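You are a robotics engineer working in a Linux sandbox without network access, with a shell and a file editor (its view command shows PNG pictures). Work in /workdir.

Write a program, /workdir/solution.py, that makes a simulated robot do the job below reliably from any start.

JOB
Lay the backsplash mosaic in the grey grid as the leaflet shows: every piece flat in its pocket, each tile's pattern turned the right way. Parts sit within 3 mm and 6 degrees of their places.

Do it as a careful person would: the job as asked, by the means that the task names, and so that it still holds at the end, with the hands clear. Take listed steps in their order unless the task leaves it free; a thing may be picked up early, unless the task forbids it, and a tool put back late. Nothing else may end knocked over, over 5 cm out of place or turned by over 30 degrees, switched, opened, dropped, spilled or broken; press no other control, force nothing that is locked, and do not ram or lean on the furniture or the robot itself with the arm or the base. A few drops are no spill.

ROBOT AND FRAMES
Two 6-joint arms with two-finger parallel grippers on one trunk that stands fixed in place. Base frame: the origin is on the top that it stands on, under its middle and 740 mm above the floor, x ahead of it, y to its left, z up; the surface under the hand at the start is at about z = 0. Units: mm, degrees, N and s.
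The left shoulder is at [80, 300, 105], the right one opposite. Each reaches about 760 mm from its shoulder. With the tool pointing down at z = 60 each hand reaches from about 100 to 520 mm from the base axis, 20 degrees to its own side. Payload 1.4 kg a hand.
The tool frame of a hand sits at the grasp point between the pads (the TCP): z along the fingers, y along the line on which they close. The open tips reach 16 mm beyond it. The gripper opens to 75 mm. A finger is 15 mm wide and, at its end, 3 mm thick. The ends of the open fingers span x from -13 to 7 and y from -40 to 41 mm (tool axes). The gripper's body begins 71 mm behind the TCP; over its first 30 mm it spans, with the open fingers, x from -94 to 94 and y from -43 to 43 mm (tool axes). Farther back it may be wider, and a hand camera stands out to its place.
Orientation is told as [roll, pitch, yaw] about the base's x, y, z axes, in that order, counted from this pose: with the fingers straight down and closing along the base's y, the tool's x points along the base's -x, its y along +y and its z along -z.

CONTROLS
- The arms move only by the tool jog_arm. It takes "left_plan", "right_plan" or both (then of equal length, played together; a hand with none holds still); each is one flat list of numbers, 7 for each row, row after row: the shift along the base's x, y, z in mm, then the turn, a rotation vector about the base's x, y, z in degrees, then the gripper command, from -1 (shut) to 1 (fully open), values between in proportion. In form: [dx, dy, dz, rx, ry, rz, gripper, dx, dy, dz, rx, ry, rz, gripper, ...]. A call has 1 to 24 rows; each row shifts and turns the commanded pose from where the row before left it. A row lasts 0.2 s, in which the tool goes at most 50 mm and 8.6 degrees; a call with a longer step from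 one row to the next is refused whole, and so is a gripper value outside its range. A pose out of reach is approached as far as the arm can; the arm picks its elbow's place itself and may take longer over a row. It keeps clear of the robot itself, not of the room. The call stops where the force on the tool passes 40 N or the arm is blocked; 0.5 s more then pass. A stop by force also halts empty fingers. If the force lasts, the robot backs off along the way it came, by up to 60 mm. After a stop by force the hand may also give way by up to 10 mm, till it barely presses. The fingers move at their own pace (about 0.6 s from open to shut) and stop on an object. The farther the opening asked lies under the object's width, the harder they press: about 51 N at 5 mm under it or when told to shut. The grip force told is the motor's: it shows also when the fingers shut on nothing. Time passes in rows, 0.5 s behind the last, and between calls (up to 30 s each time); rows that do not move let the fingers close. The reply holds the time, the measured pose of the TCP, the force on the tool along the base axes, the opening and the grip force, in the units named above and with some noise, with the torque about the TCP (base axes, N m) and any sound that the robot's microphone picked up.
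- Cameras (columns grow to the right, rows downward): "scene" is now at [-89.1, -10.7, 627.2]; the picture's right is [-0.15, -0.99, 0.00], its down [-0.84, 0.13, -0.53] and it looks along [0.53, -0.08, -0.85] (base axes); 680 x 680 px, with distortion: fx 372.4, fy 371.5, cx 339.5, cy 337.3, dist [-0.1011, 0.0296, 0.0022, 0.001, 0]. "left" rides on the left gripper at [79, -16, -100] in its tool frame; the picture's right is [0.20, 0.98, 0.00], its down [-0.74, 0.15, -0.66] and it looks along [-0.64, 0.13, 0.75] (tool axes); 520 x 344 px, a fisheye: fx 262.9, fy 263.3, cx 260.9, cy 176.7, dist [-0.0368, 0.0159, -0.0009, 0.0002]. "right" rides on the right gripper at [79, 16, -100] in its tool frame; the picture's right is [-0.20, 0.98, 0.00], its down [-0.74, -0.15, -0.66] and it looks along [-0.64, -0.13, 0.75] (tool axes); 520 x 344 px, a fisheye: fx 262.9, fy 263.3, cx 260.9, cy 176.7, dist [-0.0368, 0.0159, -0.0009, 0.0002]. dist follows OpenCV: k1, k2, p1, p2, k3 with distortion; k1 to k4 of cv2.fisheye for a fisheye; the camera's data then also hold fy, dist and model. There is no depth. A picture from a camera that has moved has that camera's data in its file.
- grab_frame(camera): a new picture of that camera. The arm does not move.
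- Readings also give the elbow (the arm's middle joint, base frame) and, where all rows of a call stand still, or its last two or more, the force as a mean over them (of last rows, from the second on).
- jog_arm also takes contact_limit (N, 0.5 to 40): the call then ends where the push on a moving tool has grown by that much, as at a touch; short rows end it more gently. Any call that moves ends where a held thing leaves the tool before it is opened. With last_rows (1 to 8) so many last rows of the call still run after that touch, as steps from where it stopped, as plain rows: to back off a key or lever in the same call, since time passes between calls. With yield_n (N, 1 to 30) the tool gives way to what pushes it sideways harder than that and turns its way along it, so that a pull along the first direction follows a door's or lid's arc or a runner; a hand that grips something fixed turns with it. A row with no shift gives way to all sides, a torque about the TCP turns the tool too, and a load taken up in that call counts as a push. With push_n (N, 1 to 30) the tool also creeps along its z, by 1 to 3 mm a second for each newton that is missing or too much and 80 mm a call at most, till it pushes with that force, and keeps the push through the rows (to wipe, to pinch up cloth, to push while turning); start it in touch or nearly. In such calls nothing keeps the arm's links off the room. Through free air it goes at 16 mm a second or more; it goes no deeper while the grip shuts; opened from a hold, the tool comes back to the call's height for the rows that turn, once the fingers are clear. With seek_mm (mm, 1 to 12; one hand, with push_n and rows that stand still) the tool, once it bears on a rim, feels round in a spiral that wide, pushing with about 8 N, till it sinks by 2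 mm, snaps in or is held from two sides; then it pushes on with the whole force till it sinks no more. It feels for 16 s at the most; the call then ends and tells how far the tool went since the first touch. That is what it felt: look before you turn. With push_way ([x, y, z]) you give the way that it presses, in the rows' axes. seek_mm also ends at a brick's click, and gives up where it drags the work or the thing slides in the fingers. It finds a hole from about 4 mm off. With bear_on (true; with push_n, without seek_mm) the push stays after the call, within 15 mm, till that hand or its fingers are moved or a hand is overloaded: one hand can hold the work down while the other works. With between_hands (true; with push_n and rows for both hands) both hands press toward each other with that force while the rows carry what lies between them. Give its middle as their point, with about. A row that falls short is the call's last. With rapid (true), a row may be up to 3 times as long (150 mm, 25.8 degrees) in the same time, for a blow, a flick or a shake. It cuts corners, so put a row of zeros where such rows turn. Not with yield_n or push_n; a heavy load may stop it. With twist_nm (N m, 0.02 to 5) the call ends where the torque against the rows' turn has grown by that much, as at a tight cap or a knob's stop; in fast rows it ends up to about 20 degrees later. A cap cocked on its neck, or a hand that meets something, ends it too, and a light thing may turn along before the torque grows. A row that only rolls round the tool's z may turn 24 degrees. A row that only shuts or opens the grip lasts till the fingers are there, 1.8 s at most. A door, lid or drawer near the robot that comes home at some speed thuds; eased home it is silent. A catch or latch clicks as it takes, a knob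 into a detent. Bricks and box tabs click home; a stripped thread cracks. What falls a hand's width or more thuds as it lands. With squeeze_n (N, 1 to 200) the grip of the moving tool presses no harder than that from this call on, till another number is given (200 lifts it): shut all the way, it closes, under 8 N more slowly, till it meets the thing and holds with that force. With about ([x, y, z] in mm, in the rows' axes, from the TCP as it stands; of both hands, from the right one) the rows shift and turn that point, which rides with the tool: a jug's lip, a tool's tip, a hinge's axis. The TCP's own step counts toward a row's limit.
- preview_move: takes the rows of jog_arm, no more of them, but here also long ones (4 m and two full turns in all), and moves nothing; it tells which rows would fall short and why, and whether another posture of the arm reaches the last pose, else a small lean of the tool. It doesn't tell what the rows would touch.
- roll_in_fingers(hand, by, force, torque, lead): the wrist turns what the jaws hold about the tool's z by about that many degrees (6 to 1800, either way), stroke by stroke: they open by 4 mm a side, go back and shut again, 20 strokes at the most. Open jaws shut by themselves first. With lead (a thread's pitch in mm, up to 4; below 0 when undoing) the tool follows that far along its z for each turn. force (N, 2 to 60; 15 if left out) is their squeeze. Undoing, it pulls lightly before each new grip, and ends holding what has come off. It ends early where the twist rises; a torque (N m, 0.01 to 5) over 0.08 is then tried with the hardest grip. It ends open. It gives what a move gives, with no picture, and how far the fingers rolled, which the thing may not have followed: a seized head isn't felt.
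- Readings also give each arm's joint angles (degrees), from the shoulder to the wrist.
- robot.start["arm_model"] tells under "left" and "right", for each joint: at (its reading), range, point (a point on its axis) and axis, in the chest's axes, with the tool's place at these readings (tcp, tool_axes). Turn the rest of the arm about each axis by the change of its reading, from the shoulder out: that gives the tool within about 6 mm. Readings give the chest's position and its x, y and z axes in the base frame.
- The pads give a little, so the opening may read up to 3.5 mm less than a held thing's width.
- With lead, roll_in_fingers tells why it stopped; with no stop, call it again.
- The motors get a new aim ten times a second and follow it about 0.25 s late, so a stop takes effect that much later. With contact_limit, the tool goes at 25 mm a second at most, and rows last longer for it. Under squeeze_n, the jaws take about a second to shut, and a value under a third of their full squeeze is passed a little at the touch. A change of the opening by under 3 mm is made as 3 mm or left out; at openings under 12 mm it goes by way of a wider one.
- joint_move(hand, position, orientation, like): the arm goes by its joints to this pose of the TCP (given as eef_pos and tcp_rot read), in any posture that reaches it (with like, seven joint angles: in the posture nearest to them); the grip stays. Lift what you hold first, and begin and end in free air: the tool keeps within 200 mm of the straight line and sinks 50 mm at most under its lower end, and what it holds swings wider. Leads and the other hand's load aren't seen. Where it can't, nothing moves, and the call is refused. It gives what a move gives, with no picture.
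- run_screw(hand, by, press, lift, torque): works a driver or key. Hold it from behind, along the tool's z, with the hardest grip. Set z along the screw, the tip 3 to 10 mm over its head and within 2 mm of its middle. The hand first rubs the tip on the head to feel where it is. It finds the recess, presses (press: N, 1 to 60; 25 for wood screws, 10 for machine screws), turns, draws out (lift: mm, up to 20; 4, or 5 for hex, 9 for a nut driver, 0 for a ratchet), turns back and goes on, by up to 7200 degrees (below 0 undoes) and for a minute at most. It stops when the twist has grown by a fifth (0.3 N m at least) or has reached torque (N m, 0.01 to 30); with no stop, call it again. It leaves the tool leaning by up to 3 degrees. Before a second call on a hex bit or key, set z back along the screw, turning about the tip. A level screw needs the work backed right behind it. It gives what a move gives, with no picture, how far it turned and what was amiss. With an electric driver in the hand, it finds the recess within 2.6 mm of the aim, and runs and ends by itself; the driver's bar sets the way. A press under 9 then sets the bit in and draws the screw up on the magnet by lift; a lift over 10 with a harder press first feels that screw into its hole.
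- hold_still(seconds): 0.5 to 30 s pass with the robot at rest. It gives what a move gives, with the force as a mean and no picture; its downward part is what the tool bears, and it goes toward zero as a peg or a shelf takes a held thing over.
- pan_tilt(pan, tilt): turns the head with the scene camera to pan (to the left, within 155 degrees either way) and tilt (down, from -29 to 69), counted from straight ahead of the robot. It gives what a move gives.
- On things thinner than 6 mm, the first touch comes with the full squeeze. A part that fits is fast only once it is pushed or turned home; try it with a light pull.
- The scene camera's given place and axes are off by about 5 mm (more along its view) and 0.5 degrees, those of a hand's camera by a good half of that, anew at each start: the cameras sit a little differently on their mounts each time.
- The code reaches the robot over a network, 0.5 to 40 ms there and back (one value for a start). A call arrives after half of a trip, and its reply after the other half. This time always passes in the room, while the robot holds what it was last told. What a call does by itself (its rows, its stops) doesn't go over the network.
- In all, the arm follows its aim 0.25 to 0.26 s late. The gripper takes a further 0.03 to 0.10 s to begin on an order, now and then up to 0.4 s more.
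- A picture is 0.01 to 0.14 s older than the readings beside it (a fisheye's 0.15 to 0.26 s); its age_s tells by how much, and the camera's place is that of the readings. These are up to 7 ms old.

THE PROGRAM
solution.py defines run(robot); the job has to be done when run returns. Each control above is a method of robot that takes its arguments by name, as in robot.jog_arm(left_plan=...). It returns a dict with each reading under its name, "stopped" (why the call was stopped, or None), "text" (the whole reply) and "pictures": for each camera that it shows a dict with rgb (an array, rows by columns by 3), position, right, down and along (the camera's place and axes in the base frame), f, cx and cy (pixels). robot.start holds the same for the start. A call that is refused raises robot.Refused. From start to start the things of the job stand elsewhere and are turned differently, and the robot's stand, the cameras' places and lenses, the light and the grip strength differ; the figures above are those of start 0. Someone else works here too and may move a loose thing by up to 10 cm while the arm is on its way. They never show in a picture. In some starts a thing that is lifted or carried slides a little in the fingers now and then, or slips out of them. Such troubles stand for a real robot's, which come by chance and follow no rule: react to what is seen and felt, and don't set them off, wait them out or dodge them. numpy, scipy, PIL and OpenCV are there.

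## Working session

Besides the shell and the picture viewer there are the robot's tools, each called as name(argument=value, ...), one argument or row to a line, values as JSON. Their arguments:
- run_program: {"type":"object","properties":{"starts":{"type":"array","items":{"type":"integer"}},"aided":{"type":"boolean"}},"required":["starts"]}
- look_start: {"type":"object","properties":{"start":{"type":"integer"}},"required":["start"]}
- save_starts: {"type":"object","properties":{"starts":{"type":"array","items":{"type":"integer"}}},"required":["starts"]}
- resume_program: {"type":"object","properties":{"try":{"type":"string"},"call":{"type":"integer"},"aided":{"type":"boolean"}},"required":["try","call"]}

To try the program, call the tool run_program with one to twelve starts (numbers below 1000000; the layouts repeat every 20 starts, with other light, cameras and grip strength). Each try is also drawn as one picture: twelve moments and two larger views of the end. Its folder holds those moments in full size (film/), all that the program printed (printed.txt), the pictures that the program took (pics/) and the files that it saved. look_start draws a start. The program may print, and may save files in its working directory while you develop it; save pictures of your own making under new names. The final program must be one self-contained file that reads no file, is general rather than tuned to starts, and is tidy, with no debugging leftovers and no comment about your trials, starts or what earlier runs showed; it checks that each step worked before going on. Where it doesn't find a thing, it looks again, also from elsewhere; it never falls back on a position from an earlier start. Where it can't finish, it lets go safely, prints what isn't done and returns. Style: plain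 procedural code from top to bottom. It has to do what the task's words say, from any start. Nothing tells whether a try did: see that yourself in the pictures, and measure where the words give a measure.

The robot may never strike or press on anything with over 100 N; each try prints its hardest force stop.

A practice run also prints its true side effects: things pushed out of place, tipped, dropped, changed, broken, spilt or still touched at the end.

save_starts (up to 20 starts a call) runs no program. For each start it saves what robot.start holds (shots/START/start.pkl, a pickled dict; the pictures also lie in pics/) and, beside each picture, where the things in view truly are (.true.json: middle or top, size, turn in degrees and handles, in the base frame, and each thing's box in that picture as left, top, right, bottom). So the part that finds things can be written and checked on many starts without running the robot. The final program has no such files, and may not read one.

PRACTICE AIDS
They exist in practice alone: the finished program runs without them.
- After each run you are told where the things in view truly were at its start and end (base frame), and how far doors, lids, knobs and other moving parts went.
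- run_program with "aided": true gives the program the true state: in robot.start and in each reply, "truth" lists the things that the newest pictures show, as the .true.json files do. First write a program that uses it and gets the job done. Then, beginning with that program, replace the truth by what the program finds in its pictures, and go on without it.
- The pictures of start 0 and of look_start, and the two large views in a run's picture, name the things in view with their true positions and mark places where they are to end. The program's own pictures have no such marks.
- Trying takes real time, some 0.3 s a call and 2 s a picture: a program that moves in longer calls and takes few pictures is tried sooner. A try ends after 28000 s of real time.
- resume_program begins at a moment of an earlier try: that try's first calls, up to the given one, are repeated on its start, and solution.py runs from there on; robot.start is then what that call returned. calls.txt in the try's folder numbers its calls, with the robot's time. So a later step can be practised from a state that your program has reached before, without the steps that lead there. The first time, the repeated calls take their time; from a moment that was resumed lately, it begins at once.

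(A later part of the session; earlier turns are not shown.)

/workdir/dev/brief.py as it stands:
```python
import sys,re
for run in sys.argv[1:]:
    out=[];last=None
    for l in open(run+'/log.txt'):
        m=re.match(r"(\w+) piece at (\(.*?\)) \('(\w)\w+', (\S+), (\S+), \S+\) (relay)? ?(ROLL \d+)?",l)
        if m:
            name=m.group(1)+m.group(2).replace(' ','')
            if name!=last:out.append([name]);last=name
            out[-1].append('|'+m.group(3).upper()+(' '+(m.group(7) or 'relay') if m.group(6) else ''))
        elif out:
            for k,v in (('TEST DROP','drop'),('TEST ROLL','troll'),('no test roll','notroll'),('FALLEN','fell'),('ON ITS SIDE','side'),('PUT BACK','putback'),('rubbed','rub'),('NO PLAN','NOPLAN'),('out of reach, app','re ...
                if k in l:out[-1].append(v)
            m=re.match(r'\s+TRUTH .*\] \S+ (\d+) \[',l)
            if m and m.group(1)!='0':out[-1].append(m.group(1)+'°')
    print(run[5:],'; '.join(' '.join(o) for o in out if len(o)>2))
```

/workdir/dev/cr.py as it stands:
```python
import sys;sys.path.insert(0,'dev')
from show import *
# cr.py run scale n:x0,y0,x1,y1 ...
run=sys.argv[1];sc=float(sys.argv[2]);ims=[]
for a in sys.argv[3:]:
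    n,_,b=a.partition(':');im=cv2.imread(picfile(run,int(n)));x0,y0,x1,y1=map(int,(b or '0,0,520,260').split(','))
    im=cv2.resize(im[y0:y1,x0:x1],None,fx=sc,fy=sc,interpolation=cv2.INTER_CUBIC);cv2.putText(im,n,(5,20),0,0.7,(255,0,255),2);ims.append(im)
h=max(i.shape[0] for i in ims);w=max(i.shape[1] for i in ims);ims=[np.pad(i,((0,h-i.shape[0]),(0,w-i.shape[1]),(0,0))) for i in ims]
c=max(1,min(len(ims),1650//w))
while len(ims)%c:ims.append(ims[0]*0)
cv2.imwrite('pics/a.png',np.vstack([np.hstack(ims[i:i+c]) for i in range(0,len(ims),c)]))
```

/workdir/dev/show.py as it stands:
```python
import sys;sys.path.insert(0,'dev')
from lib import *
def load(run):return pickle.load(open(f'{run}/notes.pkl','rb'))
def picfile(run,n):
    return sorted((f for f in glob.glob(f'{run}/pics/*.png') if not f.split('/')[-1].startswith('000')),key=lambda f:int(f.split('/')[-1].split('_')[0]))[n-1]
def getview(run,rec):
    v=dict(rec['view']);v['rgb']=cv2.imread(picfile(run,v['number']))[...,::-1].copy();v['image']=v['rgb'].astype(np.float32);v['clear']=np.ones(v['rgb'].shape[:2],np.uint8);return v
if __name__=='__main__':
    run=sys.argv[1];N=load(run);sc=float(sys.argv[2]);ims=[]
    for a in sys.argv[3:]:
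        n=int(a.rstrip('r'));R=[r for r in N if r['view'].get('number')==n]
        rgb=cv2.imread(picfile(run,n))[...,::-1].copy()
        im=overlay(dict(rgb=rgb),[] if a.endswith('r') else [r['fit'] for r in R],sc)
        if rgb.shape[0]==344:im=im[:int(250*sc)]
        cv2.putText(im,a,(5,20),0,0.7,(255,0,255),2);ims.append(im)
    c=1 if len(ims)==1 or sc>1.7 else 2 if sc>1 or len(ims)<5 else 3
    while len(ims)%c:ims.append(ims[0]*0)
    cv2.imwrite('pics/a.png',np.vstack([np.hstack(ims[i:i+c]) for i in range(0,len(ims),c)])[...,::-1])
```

run_program(
  starts=[141,143],
  aided=true,
)

```text
start 141: the program ran to its end; ended at 3520 s after 1793 calls; force stops 0; side effects: none; picture: runs/028_start141/film.png
truly, at the start (base frame, mm): blue tile middle [180.0, 25.0, 24.0], turned -93.0 degrees; yellow tile middle [180.0, -435.0, 24.0], turned -178.0 degrees; yellow tile middle [265.0, 105.0, 24.0], turned -89.0 degrees; blue tile middle [180.0, -355.0, 24.0], turned -92.0 degrees; green tile middle [350.0, -355.0, 24.0], turned -87.0 degrees; red tile middle [265.0, -435.0, 24.0], turned 93.0 degrees; red tile middle [350.0, 105.0, 24.0], turned -2.0 degrees; green tile middle [265.0, -355.0, 24.0], turned 89.0 degrees; blue tile middle [180.0, 105.0, 24.0], turned -177.0 degrees; yellow tile middle [265.0, 25.0, 24.0], turned -1.0 degrees; yellow tile middle [350.0, -435.0, 24.0], turned 179.0 degrees; blue tile middle [350.0, 25.0, 24.0], turned 88.0 degrees; long border strip middle [285.0, 230.0, 27.0], turned 0.0 degrees; short border strip middle [285.0, 180.0, 27.0], turned 0.0 degrees; long border strip middle [285.0, -560.0, 27.0], turned 0.0 degrees; short border strip middle [285.0, -510.0, 27.0], turned 0.0 degrees
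truly, at the end (base frame, mm): yellow tile middle [337.0, -139.0, 21.0], turned -180.0 degrees; blue tile middle [336.0, -87.0, 21.0], turned 180.0 degrees; yellow tile middle [336.0, -192.0, 21.0], turned 90.0 degrees; long border strip middle [243.0, -53.0, 27.0], turned 1.0 degrees; long border strip middle [373.0, -165.0, 24.0], turned 90.0 degrees; corner tile middle [428.0, 2.0, 22.0], turned 57.0 degrees; corner tile middle [402.0, 175.0, 22.0], turned -25.0 degrees; corner tile middle [373.0, -51.0, 26.0], turned 180.0 degrees; polishing cloth middle [249.0, 375.0, 26.0], its own corners [[307.0, 451.0, 4.0], [265.0, 355.0, 2.0], [154.0, 449.0, 4.0], [350.0, 327.0, 11.0]], 21% lying open; setting grid middle [284.0, -165.0, 17.0], turned -90.0 degrees; tile kit board middle [285.0, -165.0, 10.0], turned -90.0 degrees; purple t-shirt middle [237.0, -758.0, 44.0], its own corners (two of the hem, then the upper outer ends) [[245.0, -852.0, 3.0], [219.0, -748.0, 2.0], [366.0, -839.0, 12.0], [178.0, -827.0, 1.0]], the middle of its top edge [269.0, -648.0, 5.0], 12% lying open; tile leaflet middle [564.0, -181.0, 133.0], turned -90.0 degrees
real 3732 cpu 658 empty [12, 15, 18, 19]

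start 143: the program ran to its end; ended at 2185 s after 1076 calls; force stops 0; side effects: none; picture: runs/028_start143/film.png
truly, at the start (base frame, mm): blue tile middle [180.0, 75.0, 24.0], turned -93.0 degrees; yellow tile middle [180.0, -385.0, 24.0], turned -178.0 degrees; yellow tile middle [265.0, 155.0, 24.0], turned -89.0 degrees; blue tile middle [180.0, -305.0, 24.0], turned -92.0 degrees; green tile middle [350.0, -305.0, 24.0], turned -87.0 degrees; red tile middle [265.0, -385.0, 24.0], turned 93.0 degrees; red tile middle [350.0, 155.0, 24.0], turned -2.0 degrees; green tile middle [265.0, -305.0, 24.0], turned 89.0 degrees; blue tile middle [180.0, 155.0, 24.0], turned -177.0 degrees; yellow tile middle [265.0, 75.0, 24.0], turned -1.0 degrees; yellow tile middle [350.0, -385.0, 24.0], turned 179.0 degrees; blue tile middle [350.0, 75.0, 24.0], turned 88.0 degrees; long border strip middle [285.0, 280.0, 27.0], turned 0.0 degrees; short border strip middle [285.0, 230.0, 27.0], turned 0.0 degrees; long border strip middle [285.0, -510.0, 27.0], turned 0.0 degrees; short border strip middle [285.0, -460.0, 27.0], turned 0.0 degrees
truly, at the end (base frame, mm): purple t-shirt middle [237.0, -708.0, 44.0], its own corners (two of the hem, then the upper outer ends) [[245.0, -802.0, 3.0], [219.0, -698.0, 2.0], [366.0, -789.0, 12.0], [178.0, -777.0, 1.0]], the middle of its top edge [269.0, -598.0, 5.0], 12% lying open
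real 1962 cpu 265 empty []
```

```bash
cd /workdir && python3 dev/brief.py runs/028_start141 runs/028_start143; ls runs/028_start141; wc runs/028_start14[13]/log.txt; grep -n "short piece" runs/028_start141/log.txt | head; cat src/z_*.py | head -150
```

```text
028_start141 short(0,114) |L putback |L 2° 2° survey |L putback |L putback |R putback |L putback |R putback |L putback |R putback; short(0,-114) |R 2° |R survey; long(88,0) |R NOPLAN NOPLAN NOPLAN NOPLAN NOPLAN NOPLAN NOPLAN NOPLAN NOPLAN; corner(-88,114) |L putback |L putback |L putback |L putback |L putback
028_start143 red(0,-26) |R fell 24° 24° |R fell 24° |R relay |R; blue(-52,78) |L fell |R; short(0,-114) |R survey; long(-88,0) |L 90° 90°; corner(-88,-114) |R relay |L relay |R
calls.txt
film
film.png
jogs.pkl
log.txt
notes.pkl
pics
printed.txt
solution.py
  1219  13053  79058 runs/028_start141/log.txt
   750   8772  52307 runs/028_start143/log.txt
  1969  21825 131365 total
355:short piece at (0, 114) ('left', 0, 0, 21.7)   [309. 236.] t 708.0 # 118
434:short piece at (0, 114) ('left', 0, 0, 21.7)   [307. 236.] t 818.0 # 138
492:short piece at (0, 114) ('left', 0, 0, 5.5)   [289. 185.] t 939.9 # 157
525:short piece at (0, 114) ('left', 0, 0, 5.5)   [290. 185.] t 1030.7 # 169
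561:short piece at (0, 114) ('right', 0, 0, 20.1)   [ 292. -502.] t 1106.4 # 181
593:short piece at (0, 114) ('left', 0, 0, 5.5)   [291. 184.] t 1185.1 # 193
626:short piece at (0, 114) ('right', 0, 0, 20.3)   [ 292. -505.] t 1258.8 # 205
659:short piece at (0, 114) ('left', 0, 0, 5.5)   [291. 185.] t 1337.3 # 217
691:short piece at (0, 114) ('right', 0, 0, 20.0)   [ 290. -505.] t 1409.8 # 229
723:short piece at (0, -114) ('right', 22, 180, 20.0)   [289. 185.] t 1477.0 # 241cat: 'src/z_*.py': No such file or directory
```

```bash
cd /workdir && sed -n '1,30p;355,600p' runs/028_start141/log.txt | cut -c1-170; cat dev/build.py
```

```text
grid [ 290.35 -160.2    16.  ] 0.30326736500094104 leaflet 1.0 [185.97 -16.   -11.25]
     #2 head (0.9, 283) [-7.29  1.8   8.26 -0.02 -0.3  -0.01]
  survey red 0.94 [355. 112.] 0
  survey blue 0.93 [185.  31.] -90
  survey yellow 0.93 [269.  30.] 0
  survey yellow 0.92 [269. 112.] -90
  survey blue 0.92 [183. 111.] 180
  survey blue 0.92 [355.  32.] 90
  survey blue 0.9 [ 186. -351.] -90
  survey yellow 0.89 [ 356. -428.] 180
  survey short 0.89 [289. 185.] 0
  survey corner 0.86 [435.   7.] -30
  survey green 0.86 [ 356. -350.] -90
  survey red 0.85 [ 272. -430.] 90
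  survey corner 0.84 [404. 183.] -45
  survey green 0.84 [ 272. -350.] 90
  survey corner 0.84 [ 431. -387.] -45
  survey short 0.8 [309. 236.] 0
  survey yellow 0.76 [ 186. -429.] 180
  survey corner 0.73 [ 467. -451.] -60
     #3 head (1.0, 265) [-6.89  0.3   9.37 -0.03 -0.31  0.16]
     #4 head (0.94, 211) [-7.24  0.99  5.98  0.07 -0.28 -0.13]
     #5 mount (0.95, 118) [-0.46  0.04 -1.09 -0.06 -0.04  0.13]
     #5 grid (0.99, 324) [ -3.75 -10.48   5.38   0.09  -2.31  -4.29]
     #6 grid (0.98, 375) [ 0.37 -2.18  1.42 -0.25  0.11 -0.29]
     #7 grid (0.99, 418) [ 2.04  0.06  0.3   0.18 -0.47  0.4 ]
     #8 grid (0.97, 277) [ 0.33  2.31 -1.6   0.36 -0.29  0.17]
     #9 grid (0.99, 358) [-1.59 -0.98  1.2  -0.08  0.09 -0.34]
     #10 grid (0.96, 240) [ 0.02  0.01 -0.81 -0.01 -0.04 -0.15]
calibrated left [0] 6 [ 0.46 -0.04  1.09  0.06  0.04 -0.13]
short piece at (0, 114) ('left', 0, 0, 21.7)   [309. 236.] t 708.0 # 118
     #119 grid None None
     #119 grid None None
   locate short 0.76 0.87 [ 3.79  0.14 -1.47  0.02  0.33  0.22] 32.5 0.9 34.0
     #120 grid None None
     #120 grid None None
   close 0.87 [-0.54 -0.43 -0.02  0.    0.3   0.04] [310.21 235.65  33.94] 0.3
      settle [ 0.13  0.27  1.6  -0.18 -0.14 -0.31] [0. 0. 0. 0. 0. 0.]
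      settle [-0.55 -0.65 -0.11  0.25 -0.03  0.19] [-0.04 -0.11 -0.04  0.07 -0.06 -0.16]
      settle [-0.94  0.18  0.03 -0.06  0.07  0.09] [ 0.1  -0.13 -0.01  0.08  0.07  0.04]
      settle [ 0.77  0.49  0.06 -0.06  0.16  0.09] [ 0.08 -0.21  0.08  0.1   0.03  0.07]
      settle [ 0.54 -0.85  0.09  0.03 -0.23 -0.01] [-0.03 -0.08 -0.06  0.17 -0.02  0.01]
      settle [ 0.34  0.42 -0.87  0.14  0.15 -0.2 ] [ 0.07 -0.1  -0.06  0.1   0.03  0.1 ]
     #121 grid (0.89, 1114) [ 0.79  0.81 -0.1   0.11 -0.08  0.07]
   hand True 0.52 [ 1.39 -0.51  0.05 -0.15  0.09 -0.09] gap 15.2
   slid? 0.95 [12.93 -0.39  1.62 -0.14 -0.12 -0.06]
     #122 grid (0.9, 1124) [-0.47 -0.69  0.34 -0.12  0.02  0.  ]
   hand False 0.52 [ 1.59  0.19 -0.05  0.02 -0.41 -0.13] gap 15.2
      settle [-1.28  0.67  1.01 -0.39  0.19  0.07] [ 0.06  0.04 -0.1   0.08  0.07 -0.01]
      settle [-0.13  0.37  1.    0.12  0.16  0.19] [ 0.03 -0.12  0.06 -0.08 -0.08 -0.01]
     #123 grid (0.88, 988) [-0.56 -0.08  0.48 -0.07  0.08 -0.1 ]
   hand False 0.66 [-3.25  0.72  0.01  0.13  0.63  0.38] gap 15.2
   servo [5.38 0.16] [5.48 0.96] [4.57 4.52 2.45 2.4 ] 5
     #124 grid (0.9, 1129) [-0.73 -0.08 -0.04 -0.04 -0.   -0.05]
   hand True 0.56 [-5.36  0.12 -0.06 -0.   -0.34 -0.14] gap 15.2
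   slid? 0.9 [-5.6   0.11 -2.66 -0.19  3.86 -0.48]
     #125 grid (0.91, 1077) [-0.48  0.06 -0.28 -0.01 -0.02 -0.13]
   hand False 0.73 [-2.1  -0.03  0.15 -0.04  0.26  0.05] gap 15.2
      settle [ 1.84 -0.82 -2.08  0.31 -0.81  0.15] [ 0.01 -0.09 -0.1   0.12 -0.11  0.07]
      settle [ 1.61  0.29 -1.18  0.02 -0.2   0.04] [ 0.09  0.02 -0.11 -0.04  0.05  0.18]
      settle [-0.2   0.89 -1.18 -0.06 -0.19  0.23] [ 0.02  0.06 -0.06 -0.18  0.14  0.12]
      settle [ 0.05 -0.32 -0.79  0.15 -0.11  0.26] [ 0.02 -0.12  0.14 -0.38  0.21  0.23]
     #126 grid (0.89, 1021) [ 0.94  0.28 -0.18  0.02  0.02  0.1 ]
   hand False 0.66 [-3.3  -0.02  0.5   0.23  1.76  0.69] gap 15.2
   servo [-0.37 -0.16] [0.56 1.56] [8.25 8.14 4.05 3.94] 5.5
      settle [ 0.7  -0.48 -1.56 -0.11 -0.56  0.22] [ 0.06 -0.05  0.11 -0.38  0.31  0.39]
      settle [ 0.15 -0.34 -0.9   0.4  -0.09  0.01] [ 0.1  -0.13  0.27 -0.54  0.47  0.51]
     #127 grid (0.9, 1025) [-0.29 -0.27  0.18  0.04 -0.02 -0.  ]
   hand False 0.67 [-4.79 -0.01  0.84  0.25  2.47  0.84] gap 15.2
   servo [1.49 0.5 ] [1.52 0.73] [7.37 7.24 5.16 5.03] 5.7
      settle [ 0.62 -0.61 -0.45 -0.14  0.09  0.11] [ 0.17  0.07  0.07 -0.36  0.62  0.57]
      settle [-0.09  0.44 -0.38  0.06  0.48 -0.14] [ 0.13  0.13  0.02 -0.39  0.56  0.58]
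     #128 grid (0.91, 993) [-0.3   0.1   0.17 -0.04  0.06 -0.09]
   hand False 0.69 [3.12 0.08 0.23 0.38 3.1  1.03] gap 15.2
   servo [-7.49 -0.52] [7.49 0.55] [5.97 5.93 5.75 5.71] 5.8
     #129 grid (0.9, 1058) [ 0.43 -0.35  0.04 -0.06 -0.01  0.14]
   hand True 0.55 [ 0.17 -0.54  0.3   0.05  1.45  0.66] gap 15.2
   slid? 0.79 [-12.51   0.03   3.08  -0.23   8.84  -0.33]
     #130 grid (0.88, 1026) [ 0.76 -0.04  0.37  0.   -0.03  0.07]
   hand False 0.73 [-1.48  0.    0.39 -0.01  0.16  0.03] gap 15.2
      settle [ 0.65 -1.01  0.37 -0.27 -0.47  0.06] [ 0.05  0.25 -0.11 -0.24  0.37  0.45]
      settle [ 0.13  0.19  1.49 -0.16  0.12 -0.09] [ 0.09  0.18 -0.02 -0.4   0.49  0.5 ]
      settle [-0.39  0.98  0.93 -0.17  0.32 -0.39] [ 0.04  0.09 -0.06 -0.33  0.38  0.41]
      settle [-0.23 -0.5   1.48 -0.05  0.11  0.04] [-0.05 -0.05  0.05 -0.35  0.18  0.21]
      settle [-0.75  1.12 -0.1   0.23  0.09 -0.08] [-0.04 -0.04 -0.14 -0.16  0.12  0.25]
      settle [ 0.04 -0.1   1.76  0.03  0.01 -0.24] [-0.03 -0.07 -0.09 -0.07  0.14  0.22]
      settle [ 0.26 -0.76  0.74 -0.07 -0.08 -0.27] [-0.03 -0.08 -0.27  0.11  0.12  0.1 ]
     #131 grid (0.87, 950) [-0.89 -0.25  0.62 -0.02 -0.   -0.06]
   hand False 0.54 [-0.45 -0.5   0.76  0.29  1.84  0.54] gap 15.2
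   servo [-0.63  0.64] [0.7  0.96] [7.91 7.89 3.21 3.19] 7.5
      settle [ 0.27  0.68 -1.24 -0.17 -0.16  0.21] [-0.01 -0.06 -0.38  0.13  0.12 -0.02]
      settle [ 0.47  1.07 -1.49  0.02  0.03  0.08] [-0.03 -0.17 -0.22 -0.03  0.15  0.04]
      settle [-0.09 -0.32 -1.32 -0.07  0.03  0.05] [-0.1  -0.21 -0.02 -0.22  0.14  0.01]
      settle [ 0.03 -0.13 -1.39  0.13  0.12  0.12] [-0.09 -0.18  0.09 -0.37  0.12  0.05]
      settle [-0.1   0.07 -0.83  0.02 -0.07  0.08] [-0.1  -0.05  0.05 -0.36  0.11  0.1 ]
     #132 grid (0.87, 924) [ 0.08  0.1  -0.38  0.06  0.03  0.04]
   hand False 0.55 [-3.56 -0.49  1.63  0.32  1.81  0.59] gap 15.2
   servo [ 3.16 -0.34] [3.18 0.56] [7.13 7.1  7.11 7.08] 5.9
   PUT BACK
     #133 grid None None
     #133 grid None None
     #134 grid (0.95, 413) [-3.8   0.05 -1.38  0.45  0.24 -0.2 ]
     #135 grid (0.95, 17) [ 0.51  0.21  0.84 -0.08 -0.12  0.04]
     #135 grid None None
     #136 grid None None
     #136 grid None None
   strip 0.77 0.84
   examine short 1.04 [-2.96  0.44 -0.61  0.08 -0.11 -0.15] [307.24 236.09  33.33] 0.3 [134, 135, 136] [True, False, False]
   SEAT short 128.32 [ 18.93 282.21] [2.64 2.66 2.   2.02]
short piece at (0, 114) ('left', 0, 0, 21.7)   [307. 236.] t 818.0 # 138
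     #139 grid (0.92, 11) [-0.32 -0.78 -0.16 -0.11  0.02 -0.07]
     #139 grid None None
   locate short 0.76 0.91 [-7.79 -0.15  3.8  -0.17 -2.11 -0.34] 37.1 0.8 34.0
     #140 grid None None
     #140 grid None None
   close 0.87 [ 5.46 -0.07  0.08 -0.01 -0.33  0.32] [305.7  235.95  34.08] 0.3
      settle [-1.62 -1.12  1.29  0.19  0.3  -0.06] [-0.08 -0.05  0.15 -0.45  0.15  0.16]
      settle [-1.42 -0.83  1.   -0.02  0.2  -0.17] [ 0.07 -0.07  0.06 -0.29  0.19  0.29]
      settle [ 0.4   1.6   1.01 -0.16  0.08 -0.27] [ 0.19 -0.13  0.03 -0.1   0.16  0.32]
      settle [ 0.28  0.05  0.49 -0.15 -0.09 -0.07] [-0.01 -0.17 -0.06  0.02  0.06  0.12]
     #141 grid (0.92, 1126) [ 0.71  0.26 -0.27 -0.02 -0.02  0.16]
   hand True 0.55 [-4.35  0.17  0.13  0.07  0.44  0.22] gap 15.2
   slid? 0.96 [-3.13 -0.09  2.99 -0.03 -3.3  -0.05]
     #142 grid (0.9, 1088) [-0.31 -0.7   0.51 -0.15  0.03  0.06]
   hand False 0.48 [ 1.84  0.05  0.04 -0.   -0.15 -0.03] gap 15.2
      settle [-0.53 -0.35 -2.72  0.12  0.59 -0.07] [-0.06 -0.22 -0.07  0.02 -0.    0.04]
      settle [-0.74  0.68  0.38 -0.1   0.41 -0.08] [-0.09 -0.06 -0.15  0.05 -0.16 -0.02]
      settle [-0.45 -0.16 -0.12  0.2  -0.1   0.1 ] [-0.14 -0.1  -0.09  0.11 -0.36 -0.12]
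     #143 grid (0.88, 1030) [ 0.41  0.71 -0.1   0.08  0.03  0.09]
   hand False 0.63 [-2.79  0.08 -0.12  0.    0.13  0.06] gap 15.2
   servo [ 4.58 -0.83] [4.62 1.14] [5.69 5.6  4.69 4.6 ] 5
     #144 grid (0.89, 1142) [-0.79 -0.57 -0.08  0.   -0.03 -0.03]
   hand True 0.57 [ 3.63 -0.02  0.17 -0.01 -0.08 -0.01] gap 15.2
   slid? 0.94 [3.23 0.13 3.5  0.01 0.31 0.08]
     #145 grid (0.9, 1128) [ 0.2   0.18  0.09 -0.03  0.06  0.06]
   hand False 0.58 [-2.32  0.2  -0.26  0.   -0.41 -0.16] gap 15.2
      settle [-1.69  0.18 -0.37  0.12  0.38 -0.26] [-0.08 -0.06 -0.14  0.18 -0.26 -0.01]
      settle [ 0.44  0.98  0.9   0.18 -0.11 -0.18] [-0.04 -0.02 -0.15  0.27 -0.36 -0.08]
      settle [ 0.5   0.4  -0.88  0.2   0.08  0.13] [-0.06 -0.04 -0.24  0.42 -0.26 -0.18]
     #146 grid (0.87, 1060) [-0.27 -0.15 -0.1  -0.01  0.03 -0.02]
   hand False 0.48 [ 0.33  0.24 -0.18 -0.01 -0.46 -0.12] gap 15.2
   servo [-2.9  -0.37] [2.92 0.54] [5.93 5.88 6.31 6.26] 5
      settle [-0.38 -0.43  0.36 -0.    0.06 -0.27] [-0.1   0.07 -0.31  0.49 -0.23 -0.15]
     #147 grid (0.88, 1033) [-0.49 -0.12 -0.05 -0.01  0.02 -0.01]
   hand False 0.56 [-1.69  0.28 -0.25 -0.01 -0.46 -0.14] gap 15.2
   servo [2.87 0.65] [2.92 1.07] [4.54 4.55 4.72 4.73] 5
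      settle [-0.1   0.32  1.83 -0.33 -0.11  0.08] [-0.07  0.12 -0.42  0.57 -0.25 -0.23]
      settle [ 0.36  0.03  0.62  0.08 -0.14  0.27] [-0.09 -0.04 -0.26  0.48 -0.29 -0.22]
     #148 grid (0.88, 1044) [ 0.35 -0.21  0.44 -0.05 -0.04 -0.02]
   hand False 0.53 [-1.92  0.23 -0.21 -0.01 -0.31 -0.08] gap 15.2
   servo [-0.71  0.  ] [0.76 0.42] [4.27 4.26 3.38 3.37] 5
     #149 grid (0.9, 1026) [ 0.24  0.27 -0.99  0.04  0.11  0.11]
     #150 grid (0.89, 1083) [-0.1   0.16 -0.06 -0.04  0.01  0.18]
     #151 grid (0.9, 593) [-0.55  0.37 -0.38 -0.01 -0.04  0.16]
   strip 0.0 0.87
   examine short 0.3 [ -12.07    0.13    2.42   -2.86    0.04 -179.92] [277.67 -46.07  33.42] 1.8 [149, 150, 151] [True, True, True]
   TRUTH long border strip [257.0, -51.0, 26.0] 0.0 2 [16.0, 37.0]
     #152 grid (0.89, 773) [-0.17 -0.15  0.43  0.07 -0.04  0.02]
     #153 grid (0.94, 907) [-0.7   0.32  0.11  0.04  0.05  0.12]
     #154 grid (0.92, 1157) [-0.25 -0.4  -0.62 -0.09 -0.03  0.2 ]
   strip 0.0 0.76
   examine short 0.3 [-11.58   0.08   2.31   1.33   1.68   0.19] [278.17 -46.12  33.31] 2.1 [152, 153, 154] [True, True, True]
   TRUTH long border strip [257.0, -51.0, 26.0] 0.0 2 [16.0, 37.0]
     #155 head (0.99, 767) [-6.12  2.4  11.12 -0.05 -0.11  0.03]
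     #156 head (0.92, 712) [-5.41  2.2  11.13 -0.16 -0.16  0.08]
     #157 head (1.0, 680) [-6.48  1.86  8.1  -0.02 -0.14 -0.03]
  survey short 0.69 [ 292. -502.] 0
short piece at (0, 114) ('left', 0, 0, 5.5)   [289. 185.] t 939.9 # 157
     #158 grid (0.92, 104) [ 0.45  0.53  1.   -0.02 -0.27  0.01]
   locate short 0.75 0.99 [ 2.37 -0.96 -0.88  0.03  0.51  0.09] 33.1 0.98 34.0
     #159 grid (0.98, 58) [-0.22 -0.05 -0.68  0.11  0.07 -0.07]
     #159 grid (0.98, 57) [-0.16  0.07 -0.48  0.16  0.01 -0.12]
   close 0.96 [-1.78  0.67 -0.07  0.01  0.44  0.  ] [289.47 184.66  33.92] 0.5
      settle [ 1.33 -0.11 -0.16  0.07 -0.15 -0.19] [-0.09 -0.05 -0.32  0.54 -0.21 -0.09]
      settle [ 0.13  0.46 -0.35 -0.04 -0.24  0.11] [-0.09  0.02 -0.4   0.49 -0.16 -0.16]
     #160 grid (0.9, 1121) [ 0.37 -0.11 -0.32 -0.04 -0.06  0.09]
   hand True 0.96 [0.4  0.1  0.05 0.08 0.16 0.3 ] gap 15.2
     #161 grid (0.89, 1055) [-0.42 -0.38 -0.35  0.05 -0.08 -0.13]
   hand False 0.8 [-0.02 -0.   -0.07  0.07 -0.32  0.14] gap 15.2
      settle [  2.84  -2.72 -10.77   0.4   -0.77  -0.12] [-0.12 -0.09 -0.25  0.35 -0.12 -0.14]
     #162 grid (0.89, 1115) [-0.23 -0.35 -0.   -0.02 -0.   -0.04]
   hand True 0.98 [ 0.05 -0.02  0.09 -0.01  0.32  0.19] gap 15.2
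     #163 grid (0.9, 1070) [-0.04 -0.41 -0.39 -0.04  0.03  0.01]
   hand False 0.97 [-0.16 -0.01  0.    0.01 -0.02  0.07] gap 15.2
      settle [  1.48  -3.4  -10.93   0.19  -0.6   -0.05] [-0.12 -0.09 -0.25  0.35 -0.12 -0.14]
     #164 grid (0.89, 1110) [-0.49 -0.23  0.01  0.04 -0.05 -0.02]
   hand True 0.98 [-0.3  -0.06  0.1  -0.03  0.35  0.14] gap 15.2
     #165 grid (0.89, 1067) [-0.18 -0.34 -0.44  0.01  0.03 -0.03]
   hand False 1.0 [-0.11 -0.01  0.03  0.    0.12  0.05] gap 15.2
      settle [  2.02  -3.23 -10.99   0.11  -0.57  -0.03] [-0.12 -0.09 -0.25  0.35 -0.12 -0.14]
   PUT BACK
     #166 grid (0.97, 86) [-0.13 -0.25 -0.04 -0.03  0.04 -0.02]
     #167 grid (0.81, 314) [ 0.1  -0.16 -0.03  0.06  0.01 -0.09]
     #168 grid (0.94, 104) [-0.25 -0.01 -0.32  0.05  0.06 -0.02]
     #169 grid None None
     #169 grid None None
   strip 0.41 0.82
   examine short 0.71 [ 0.81  0.36 -1.08 -0.01 -0.27 -0.32] [290.28 185.02  32.84] 0.2 [167, 168, 169] [True, True, False]
   TRUTH short border strip [285.0, 180.0, 27.0] -1.0 0 [19.0, 34.0]
   SEAT short 105.53 [  1.71 231.21] [2.1  2.1  1.59 1.59]
short piece at (0, 114) ('left', 0, 0, 5.5)   [290. 185.] t 1030.7 # 169
     #170 grid (0.95, 106) [-0.56 -0.74 -0.04 -0.01  0.05 -0.18]
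   locate short 0.78 1.0 [ 0.07  0.57  1.57  0.01  0.46 -0.05] 34.4 1.0 34.0
     #171 grid (0.98, 63) [ 0.25  0.16  0.28 -0.06 -0.04  0.07]
     #171 grid (0.98, 63) [ 0.18  0.07 -0.15 -0.15 -0.03  0.11]
   close 0.97 [-0.39 -0.54  0.04 -0.02 -0.21  0.31] [290.09 185.06  34.03] 0.1
      settle [ 0.68  0.62 -1.06  0.12 -0.12  0.06] [-0.12 -0.09 -0.25  0.35 -0.12 -0.14]
      settle [ 0.68  0.5  -0.33 -0.08 -0.01 -0.04] [-0.16 -0.05 -0.2   0.23 -0.06 -0.15]
      settle [ 0.12 -1.24 -1.21 -0.04  0.2   0.16] [-0.25 -0.02 -0.19  0.17 -0.1  -0.27]
      settle [-1.18 -0.07  1.    0.02 -0.21 -0.25] [-0.2   0.17 -0.24  0.11 -0.16 -0.13]
      settle [-0.61  0.32 -1.05  0.03 -0.01  0.16] [-0.08 -0.03 -0.14  0.14 -0.1  -0.14]
     #172 grid (0.89, 1109) [-0.41 -0.4  -0.27 -0.    0.02  0.1 ]
   hand True 0.97 [0.95 0.11 0.1  0.06 0.38 0.33] gap 15.2
     #173 grid (0.89, 1079) [ 0.45 -0.12 -0.56  0.03 -0.11  0.01]
   hand False 1.0 [-0.02  0.09  0.04  0.04  0.16  0.16] gap 15.2
      settle [  3.85  -1.68 -10.52   0.77  -0.83   0.11] [-0.08 -0.06  0.03  0.02 -0.09 -0.06]
     #174 grid (0.89, 1105) [-1.15 -0.39 -0.05  0.01  0.03 -0.12]
   hand True 0.98 [ 0.13 -0.02  0.14 -0.01  0.54  0.23] gap 15.2
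     #175 grid (0.9, 1054) [ 0.29 -0.56 -0.02 -0.07 -0.05  0.06]
   hand False 0.88 [-0.22  0.02  0.02  0.01  0.06  0.03] gap 15.2
      settle [  3.62  -2.71 -10.18   0.46  -0.83  -0.02] [-0.08 -0.06  0.03  0.02 -0.09 -0.06]
     #176 grid (0.89, 1105) [-0.74 -0.21 -0.09 -0.    0.03  0.04]
   hand True 0.97 [0.09 0.02 0.07 0.02 0.2  0.14] gap 15.2
     #177 grid (0.89, 1058) [-0.49 -0.14  0.1   0.01  0.08 -0.05]
   hand False 1.0 [-0.4  -0.    0.01  0.    0.01  0.  ] gap 15.2
      settle [ 0.39 -1.5  -9.87  0.83 -0.25 -0.19] [-0.08 -0.06  0.03  0.02 -0.09 -0.06]
   PUT BACK
     #178 grid (0.98, 81) [-0.64 -0.89 -0.08 -0.02  0.07 -0.18]
     #179 grid (0.81, 323) [-0.54 -0.27  0.6  -0.08  0.08 -0.15]
     #180 grid (0.95, 102) [ 0.09  0.06  0.04 -0.02 -0.    0.03]
     #181 grid None None
     #181 grid None None
   strip 0.42 0.81
   examine short 0.72 [ 1.31 -1.02 -1.03 -0.02  0.24 -0.07] [291.4  184.04  33.  ] 0.2 [179, 180, 181] [True, True, False]
   TRUTH short border strip [286.0, 179.0, 27.0] 0.0 0 [19.0, 34.0]
   SEAT short 104.78 [  2.83 230.22] [2.2  2.18 1.81 1.8 ]
short piece at (0, 114) ('right', 0, 0, 20.1)   [ 292. -502.] t 1106.4 # 181
     #182 grid (0.99, 168) [-0.11 -0.65 -0.56 -0.13  0.02  0.02]
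   locate short 0.73 1.0 [ 0.98 -3.21  0.41  0.01  0.2   0.24] 34.4 1.0 34.0
     #183 grid (0.98, 73) [ 0.07 -0.06  0.04  0.01 -0.02 -0.01]
   close 0.99 [-0.01  0.2   0.02  0.01 -0.09  0.13] [ 292.86 -505.06   34.04] 0.1
      settle [ 0.87 -0.04 -1.93  0.25 -0.26 -0.06] [-0.04 -0.1  -0.12  0.24  0.2  -0.16]
      settle [-0.04  0.63 -0.15  0.05  0.05 -0.15] [-0.08 -0.01 -0.07  0.09  0.05 -0.17]
     #184 grid (0.94, 1193) [ 0.3  -0.58  0.12 -0.04 -0.08  0.08]
   hand True 0.98 [ 0.84 -0.02 -0.03  0.03 -0.03  0.16] gap 15.2
     #185 grid (0.94, 1110) [-0.47  0.12 -0.54 -0.04  0.02  0.04]
   hand False 1.0 [0.11 0.   0.02 0.01 0.09 0.01] gap 15.2
      settle [ 3.54  3.21 -9.14 -0.05 -0.76 -0.15] [-0.05 -0.01 -0.05  0.11  0.05 -0.06]
     #186 grid (0.94, 1162) [ 0.06  0.07 -0.54 -0.04  0.06  0.07]
   hand True 1.0 [ 0.17 -0.01  0.14  0.03  0.64 -0.05] gap 15.2
     #187 grid (0.93, 1086) [-0.09 -0.06 -0.09 -0.   -0.04  0.07]
   hand False 1.0 [-0.19 -0.01  0.06  0.03  0.29  0.02] gap 15.2
      settle [ 1.28  2.55 -9.41  0.05 -0.39  0.14] [-0.05 -0.01 -0.05  0.11  0.05 -0.06]
     #188 grid (0.94, 1195) [-0.76  0.23 -0.02 -0.04  0.07  0.09]
   hand True 1.0 [-0.4   0.04  0.18  0.06  0.83 -0.07] gap 15.2
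     #189 grid (0.94, 1032) [ 0.23 -0.3  -0.33 -0.03 -0.05  0.09]
   hand False 1.0 [ 0.11 -0.03  0.07  0.04  0.38  0.05] gap 15.2
      settle [ 1.38  2.07 -9.25 -0.38 -0.5   0.23] [-0.05 -0.01 -0.05  0.11  0.05 -0.06]
   PUT BACK
     #190 grid (0.99, 106) [ 0.16 -0.24 -0.03  0.   -0.04 -0.02]
     #191 grid None None
     #191 grid None None
     #192 grid (0.98, 153) [-0.36 -0.11 -0.19 -0.05 -0.02  0.11]
     #193 grid (0.83, 351) [-0.42 -0.35 -0.16 -0.   -0.    0.17]
   strip 0.98 0.95
   examine short 1.15 [-0.72  0.39  0.8  -0.61  0.49 -0.22] [ 292.14 -504.67   34.84] 0.7 [191, 192, 193] [False, True, True]
   TRUTH short border strip [284.0, -510.0, 27.0] 0.0 0 [19.0, 34.0]
   SEAT short 208.47 [  -0.13 -458.63] [4.42 4.26 3.42 3.26]
short piece at (0, 114) ('left', 0, 0, 5.5)   [291. 184.] t 1185.1 # 193
     #194 grid (0.93, 104) [ 0.   -0.1   0.16 -0.04 -0.04 -0.01]
   locate short 0.77 1.0 [0.61 0.07 0.9  0.09 0.46 0.02] 33.9 1.0 34.0
     #195 grid (0.98, 59) [ 0.02  0.35 -0.68  0.12  0.04  0.02]
     #195 grid (0.98, 59) [-0.26  0.5  -1.11  0.04 -0.02  0.04]
   close 0.94 [-1.6   0.94 -0.03  0.01  0.24  0.12] [290.47 185.05  33.97] 0.3
      settle [ 0.1  -1.58  0.66 -0.   -0.02 -0.2 ] [-0.08 -0.06  0.03  0.02 -0.09 -0.06]
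      settle [ 0.32  0.35  0.18 -0.02 -0.03  0.1 ] [ 0.04 -0.02 -0.09  0.08 -0.08 -0.02]
import glob,sys,re
src=''.join(open(f).read() for f in sorted(glob.glob('/workdir/src/[a-y]_*.py')))
if sys.argv[1]=='clean':
    src=''.join(l for l in src.splitlines(True) if '# DEBUG' not in l)
else:
    src+=open('/workdir/dev/debug_head.py').read()+'SKIP=lambda i:False\nOFFSETS=[]\nDROPS={}\n'+'\n'.join(sys.argv[2:])+'\n'
compile(src,'x','exec');open('/workdir/solution.py','w').write(src)
```

```bash
cd /workdir && python3 dev/cr.py runs/028_start141 3 2:60,230,330,400 3:60,230,330,400 4:60,230,330,400 119:100,0,370,170 120:100,0,370,170 134:100,0,370,170 135:100,0,370,170 136:100,0,370,170 && sed -n '1,26p' runs/028_start143/log.txt | cut -c1-150; grep -n "corner" runs/028_start143/log.txt | cut -c1-170 | tail -42
```

```text
grid [ 282.88 -114.93   16.  ] -0.42112366853528466 leaflet 1.0 [173.97 -25.32 -11.3 ]
     #2 head (1.0, 332) [-1.29 -2.76  0.76  0.27 -0.07  0.  ]
  survey red 0.94 [351. 155.] 0
  survey blue 0.94 [ 175. -306.] -90
  survey blue 0.94 [179.  76.] -90
  survey blue 0.93 [351.  77.] 90
  survey yellow 0.93 [265.  75.] 0
  survey blue 0.92 [179. 156.] 180
  survey green 0.9 [ 347. -305.] -90
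  survey yellow 0.9 [ 345. -383.] 180
  survey yellow 0.9 [265. 155.] -90
  survey yellow 0.89 [ 175. -382.] 180
  survey green 0.89 [ 261. -305.] 90
  survey corner 0.86 [412. 107.] -75
  survey red 0.85 [ 261. -385.] 90
  survey corner 0.83 [ 425. -236.] -30
  survey corner 0.83 [417.  76.] -75
  survey corner 0.82 [ 461. -376.] -75
  survey short 0.76 [285. 230.] 0
  survey long 0.72 [283. 278.] 0
  survey short 0.7 [ 278. -454.] 3
     #3 head (0.99, 321) [-2.38 -3.17  1.22  0.31 -0.26  0.01]
     #4 head (0.98, 344) [-0.43 -3.6   0.92  0.26  0.11  0.02]
     #5 mount (0.96, 121) [ 2.31 -1.43 -1.19  0.17  0.03 -0.09]
     #5 grid (0.97, 387) [ -3.29 -10.94   5.88  -4.2   -1.1    0.9 ]
     #6 grid (0.98, 355) [-2.1  -1.79  0.53  0.07 -0.35 -0.27]
17:  survey corner 0.83 [417.  76.] -75
18:  survey corner 0.82 [ 461. -376.] -75
542:   examine corner 1.3 [-2.33 -1.25  0.04 -0.04  0.02 -5.12] [410.03 105.77  31.04] 0.0 [182, 183, 184, 185, 186] [True, False, False, False, True]
543:   TRUTH corner tile [411.0, 107.0, 22.0] -78.0 0 [12.0, 31.0]
549:   examine corner 1.27 [ -1.97  -1.52  -0.65   0.03   0.05 -11.42] [ 422.74 -237.99   30.35] 0.1 [189, 190, 191, 192, 193] [True, True, True, True, True]
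550:   TRUTH corner tile [426.0, -236.0, 22.0] -40.0 0 [12.0, 31.0]
557:   examine corner 1.36 [ -0.78  -2.08  -0.26  -0.01   0.03 -17.11] [416.08  73.44  30.74] 0.0 [194, 195, 196, 197] [True, True, False, False]
558:   TRUTH corner tile [417.0, 75.0, 22.0] -90.0 0 [12.0, 31.0]
566:   examine corner 0.63 [ 19.5  -70.9   -1.5    0.03  -0.02  -0.03] [ 480.65 -446.44   17.5 ] 0.0 [198, 199, 200, 201, 202] [False, False, True, True, True]
567:   TRUTH corner tile [485.0, -445.0, 8.0] 104.0 90 [0.0, 16.0]
578:   TRUTH corner tile [485.0, -445.0, 8.0] 104.0 90 [0.0, 16.0]
579:corner piece at (88, 114) ('left', -7, 0, 32.1)   [416.  73.] t 1548.0 # 209
594:   examine corner 1.15 [ 0.12 -0.11 -0.02  0.01  0.    0.06] [371.83  -1.68  34.98] 0.0 [214, 215, 216, 217, 218] [True, True, True, True, True]
595:   TRUTH corner tile [373.0, -1.0, 26.0] 1.0 0 [16.0, 35.0]
596:   SEAT corner 0.06 [ 0.12 -0.1 ] [-0.02 -0.02 -0.02 -0.02]
597:corner piece at (88, -114) ('right', -14, 90, 22.7)   [ 423. -238.] t 1620.3 # 218
613:   examine corner 1.1 [-0.06 -0.54 -0.15 -0.02  0.    0.72] [ 369.98 -230.11   34.85] 0.0 [223, 224, 225, 226, 227] [True, True, True, True, True]
614:   TRUTH corner tile [372.0, -229.0, 26.0] -89.0 0 [16.0, 35.0]
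615:   SEAT corner 0.29 [-0.06 -0.55] [-0.15 -0.15 -0.15 -0.15]
616:corner piece at (-88, 114) ('left', 0, 0, 7.9)   [410. 106.] t 1699.7 # 229
636:   examine corner 1.39 [-0.19 -0.24 -0.05  0.02  0.    0.42] [195.53  -0.53  34.95] 0.0 [234, 235, 236, 237, 238] [True, True, True, True, True]
637:   SEAT corner 0.13 [-0.19 -0.24] [-0.06 -0.05 -0.06 -0.05]
638:corner piece at (-88, -114) ('right', -22, 0, 49.2) relay  [ 480. -447.] t 1782.3 # 240
654:corner piece at (-88, -114) ('left', -30, 180, 25.2) relay  [284. -36.] t 1862.0 # 247
666:   examine corner 1.43 [-7.39 -0.25 -0.19 -0.1   0.02 -3.99] [275.68 -89.18  44.81] 0.1 [250, 251, 252, 253, 254] [True, True, True, True, True]
668:   SEAT corner 63.7 [ 80.6  139.66] [9.83 9.8  9.82 9.8 ]
669:corner piece at (-88, -114) ('right', 0, 90, 9.4)   [276. -89.] t 1955.2 # 254
688:   examine corner 1.02 [-0.41 -0.13 -0.16  0.03 -0.04 -0.77] [ 193.63 -228.4    34.84] 0.1 [259, 260, 261, 262] [True, True, True, True]
689:   TRUTH corner tile [196.0, -228.0, 26.0] -1.0 0 [16.0, 35.0]
690:   SEAT corner 0.23 [-0.4  -0.12] [-0.17 -0.16 -0.16 -0.15]
729:verify corner piece at (88, 114) 0.55
735:   examine corner 0.88 [-0.45  0.33  0.07  0.    0.02  0.68] [371.38  -1.35  35.07] 0.0 [271, 272, 273, 274, 275] [True, True, True, True, True]
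736:   TRUTH corner tile [373.0, -1.0, 26.0] 1.0 0 [16.0, 35.0]
737:   SEAT corner 0.2 [-0.34  0.22] [0.07 0.07 0.06 0.06]
738:verify corner piece at (88, -114) 0.63
744:   examine corner 0.84 [-0.09 -0.39 -0.2   0.02 -0.01  0.37] [ 369.89 -230.5    34.8 ] 0.0 [278, 279, 280, 281, 282] [True, True, True, True, True]
745:   TRUTH corner tile [372.0, -229.0, 26.0] -89.0 0 [16.0, 35.0]
746:   SEAT corner 0.49 [-0.14 -0.92] [-0.2  -0.19 -0.2  -0.19]
747:verify corner piece at (-88, 114) 0.72
748:   SEAT corner 0.47 [ 0.96 -0.25] [0.1  0.47 0.66 1.02]
749:verify corner piece at (-88, -114) 0.81
750:   SEAT corner 0.34 [ 0.5  -0.08] [-0.2  -0.23  0.06  0.04]
```

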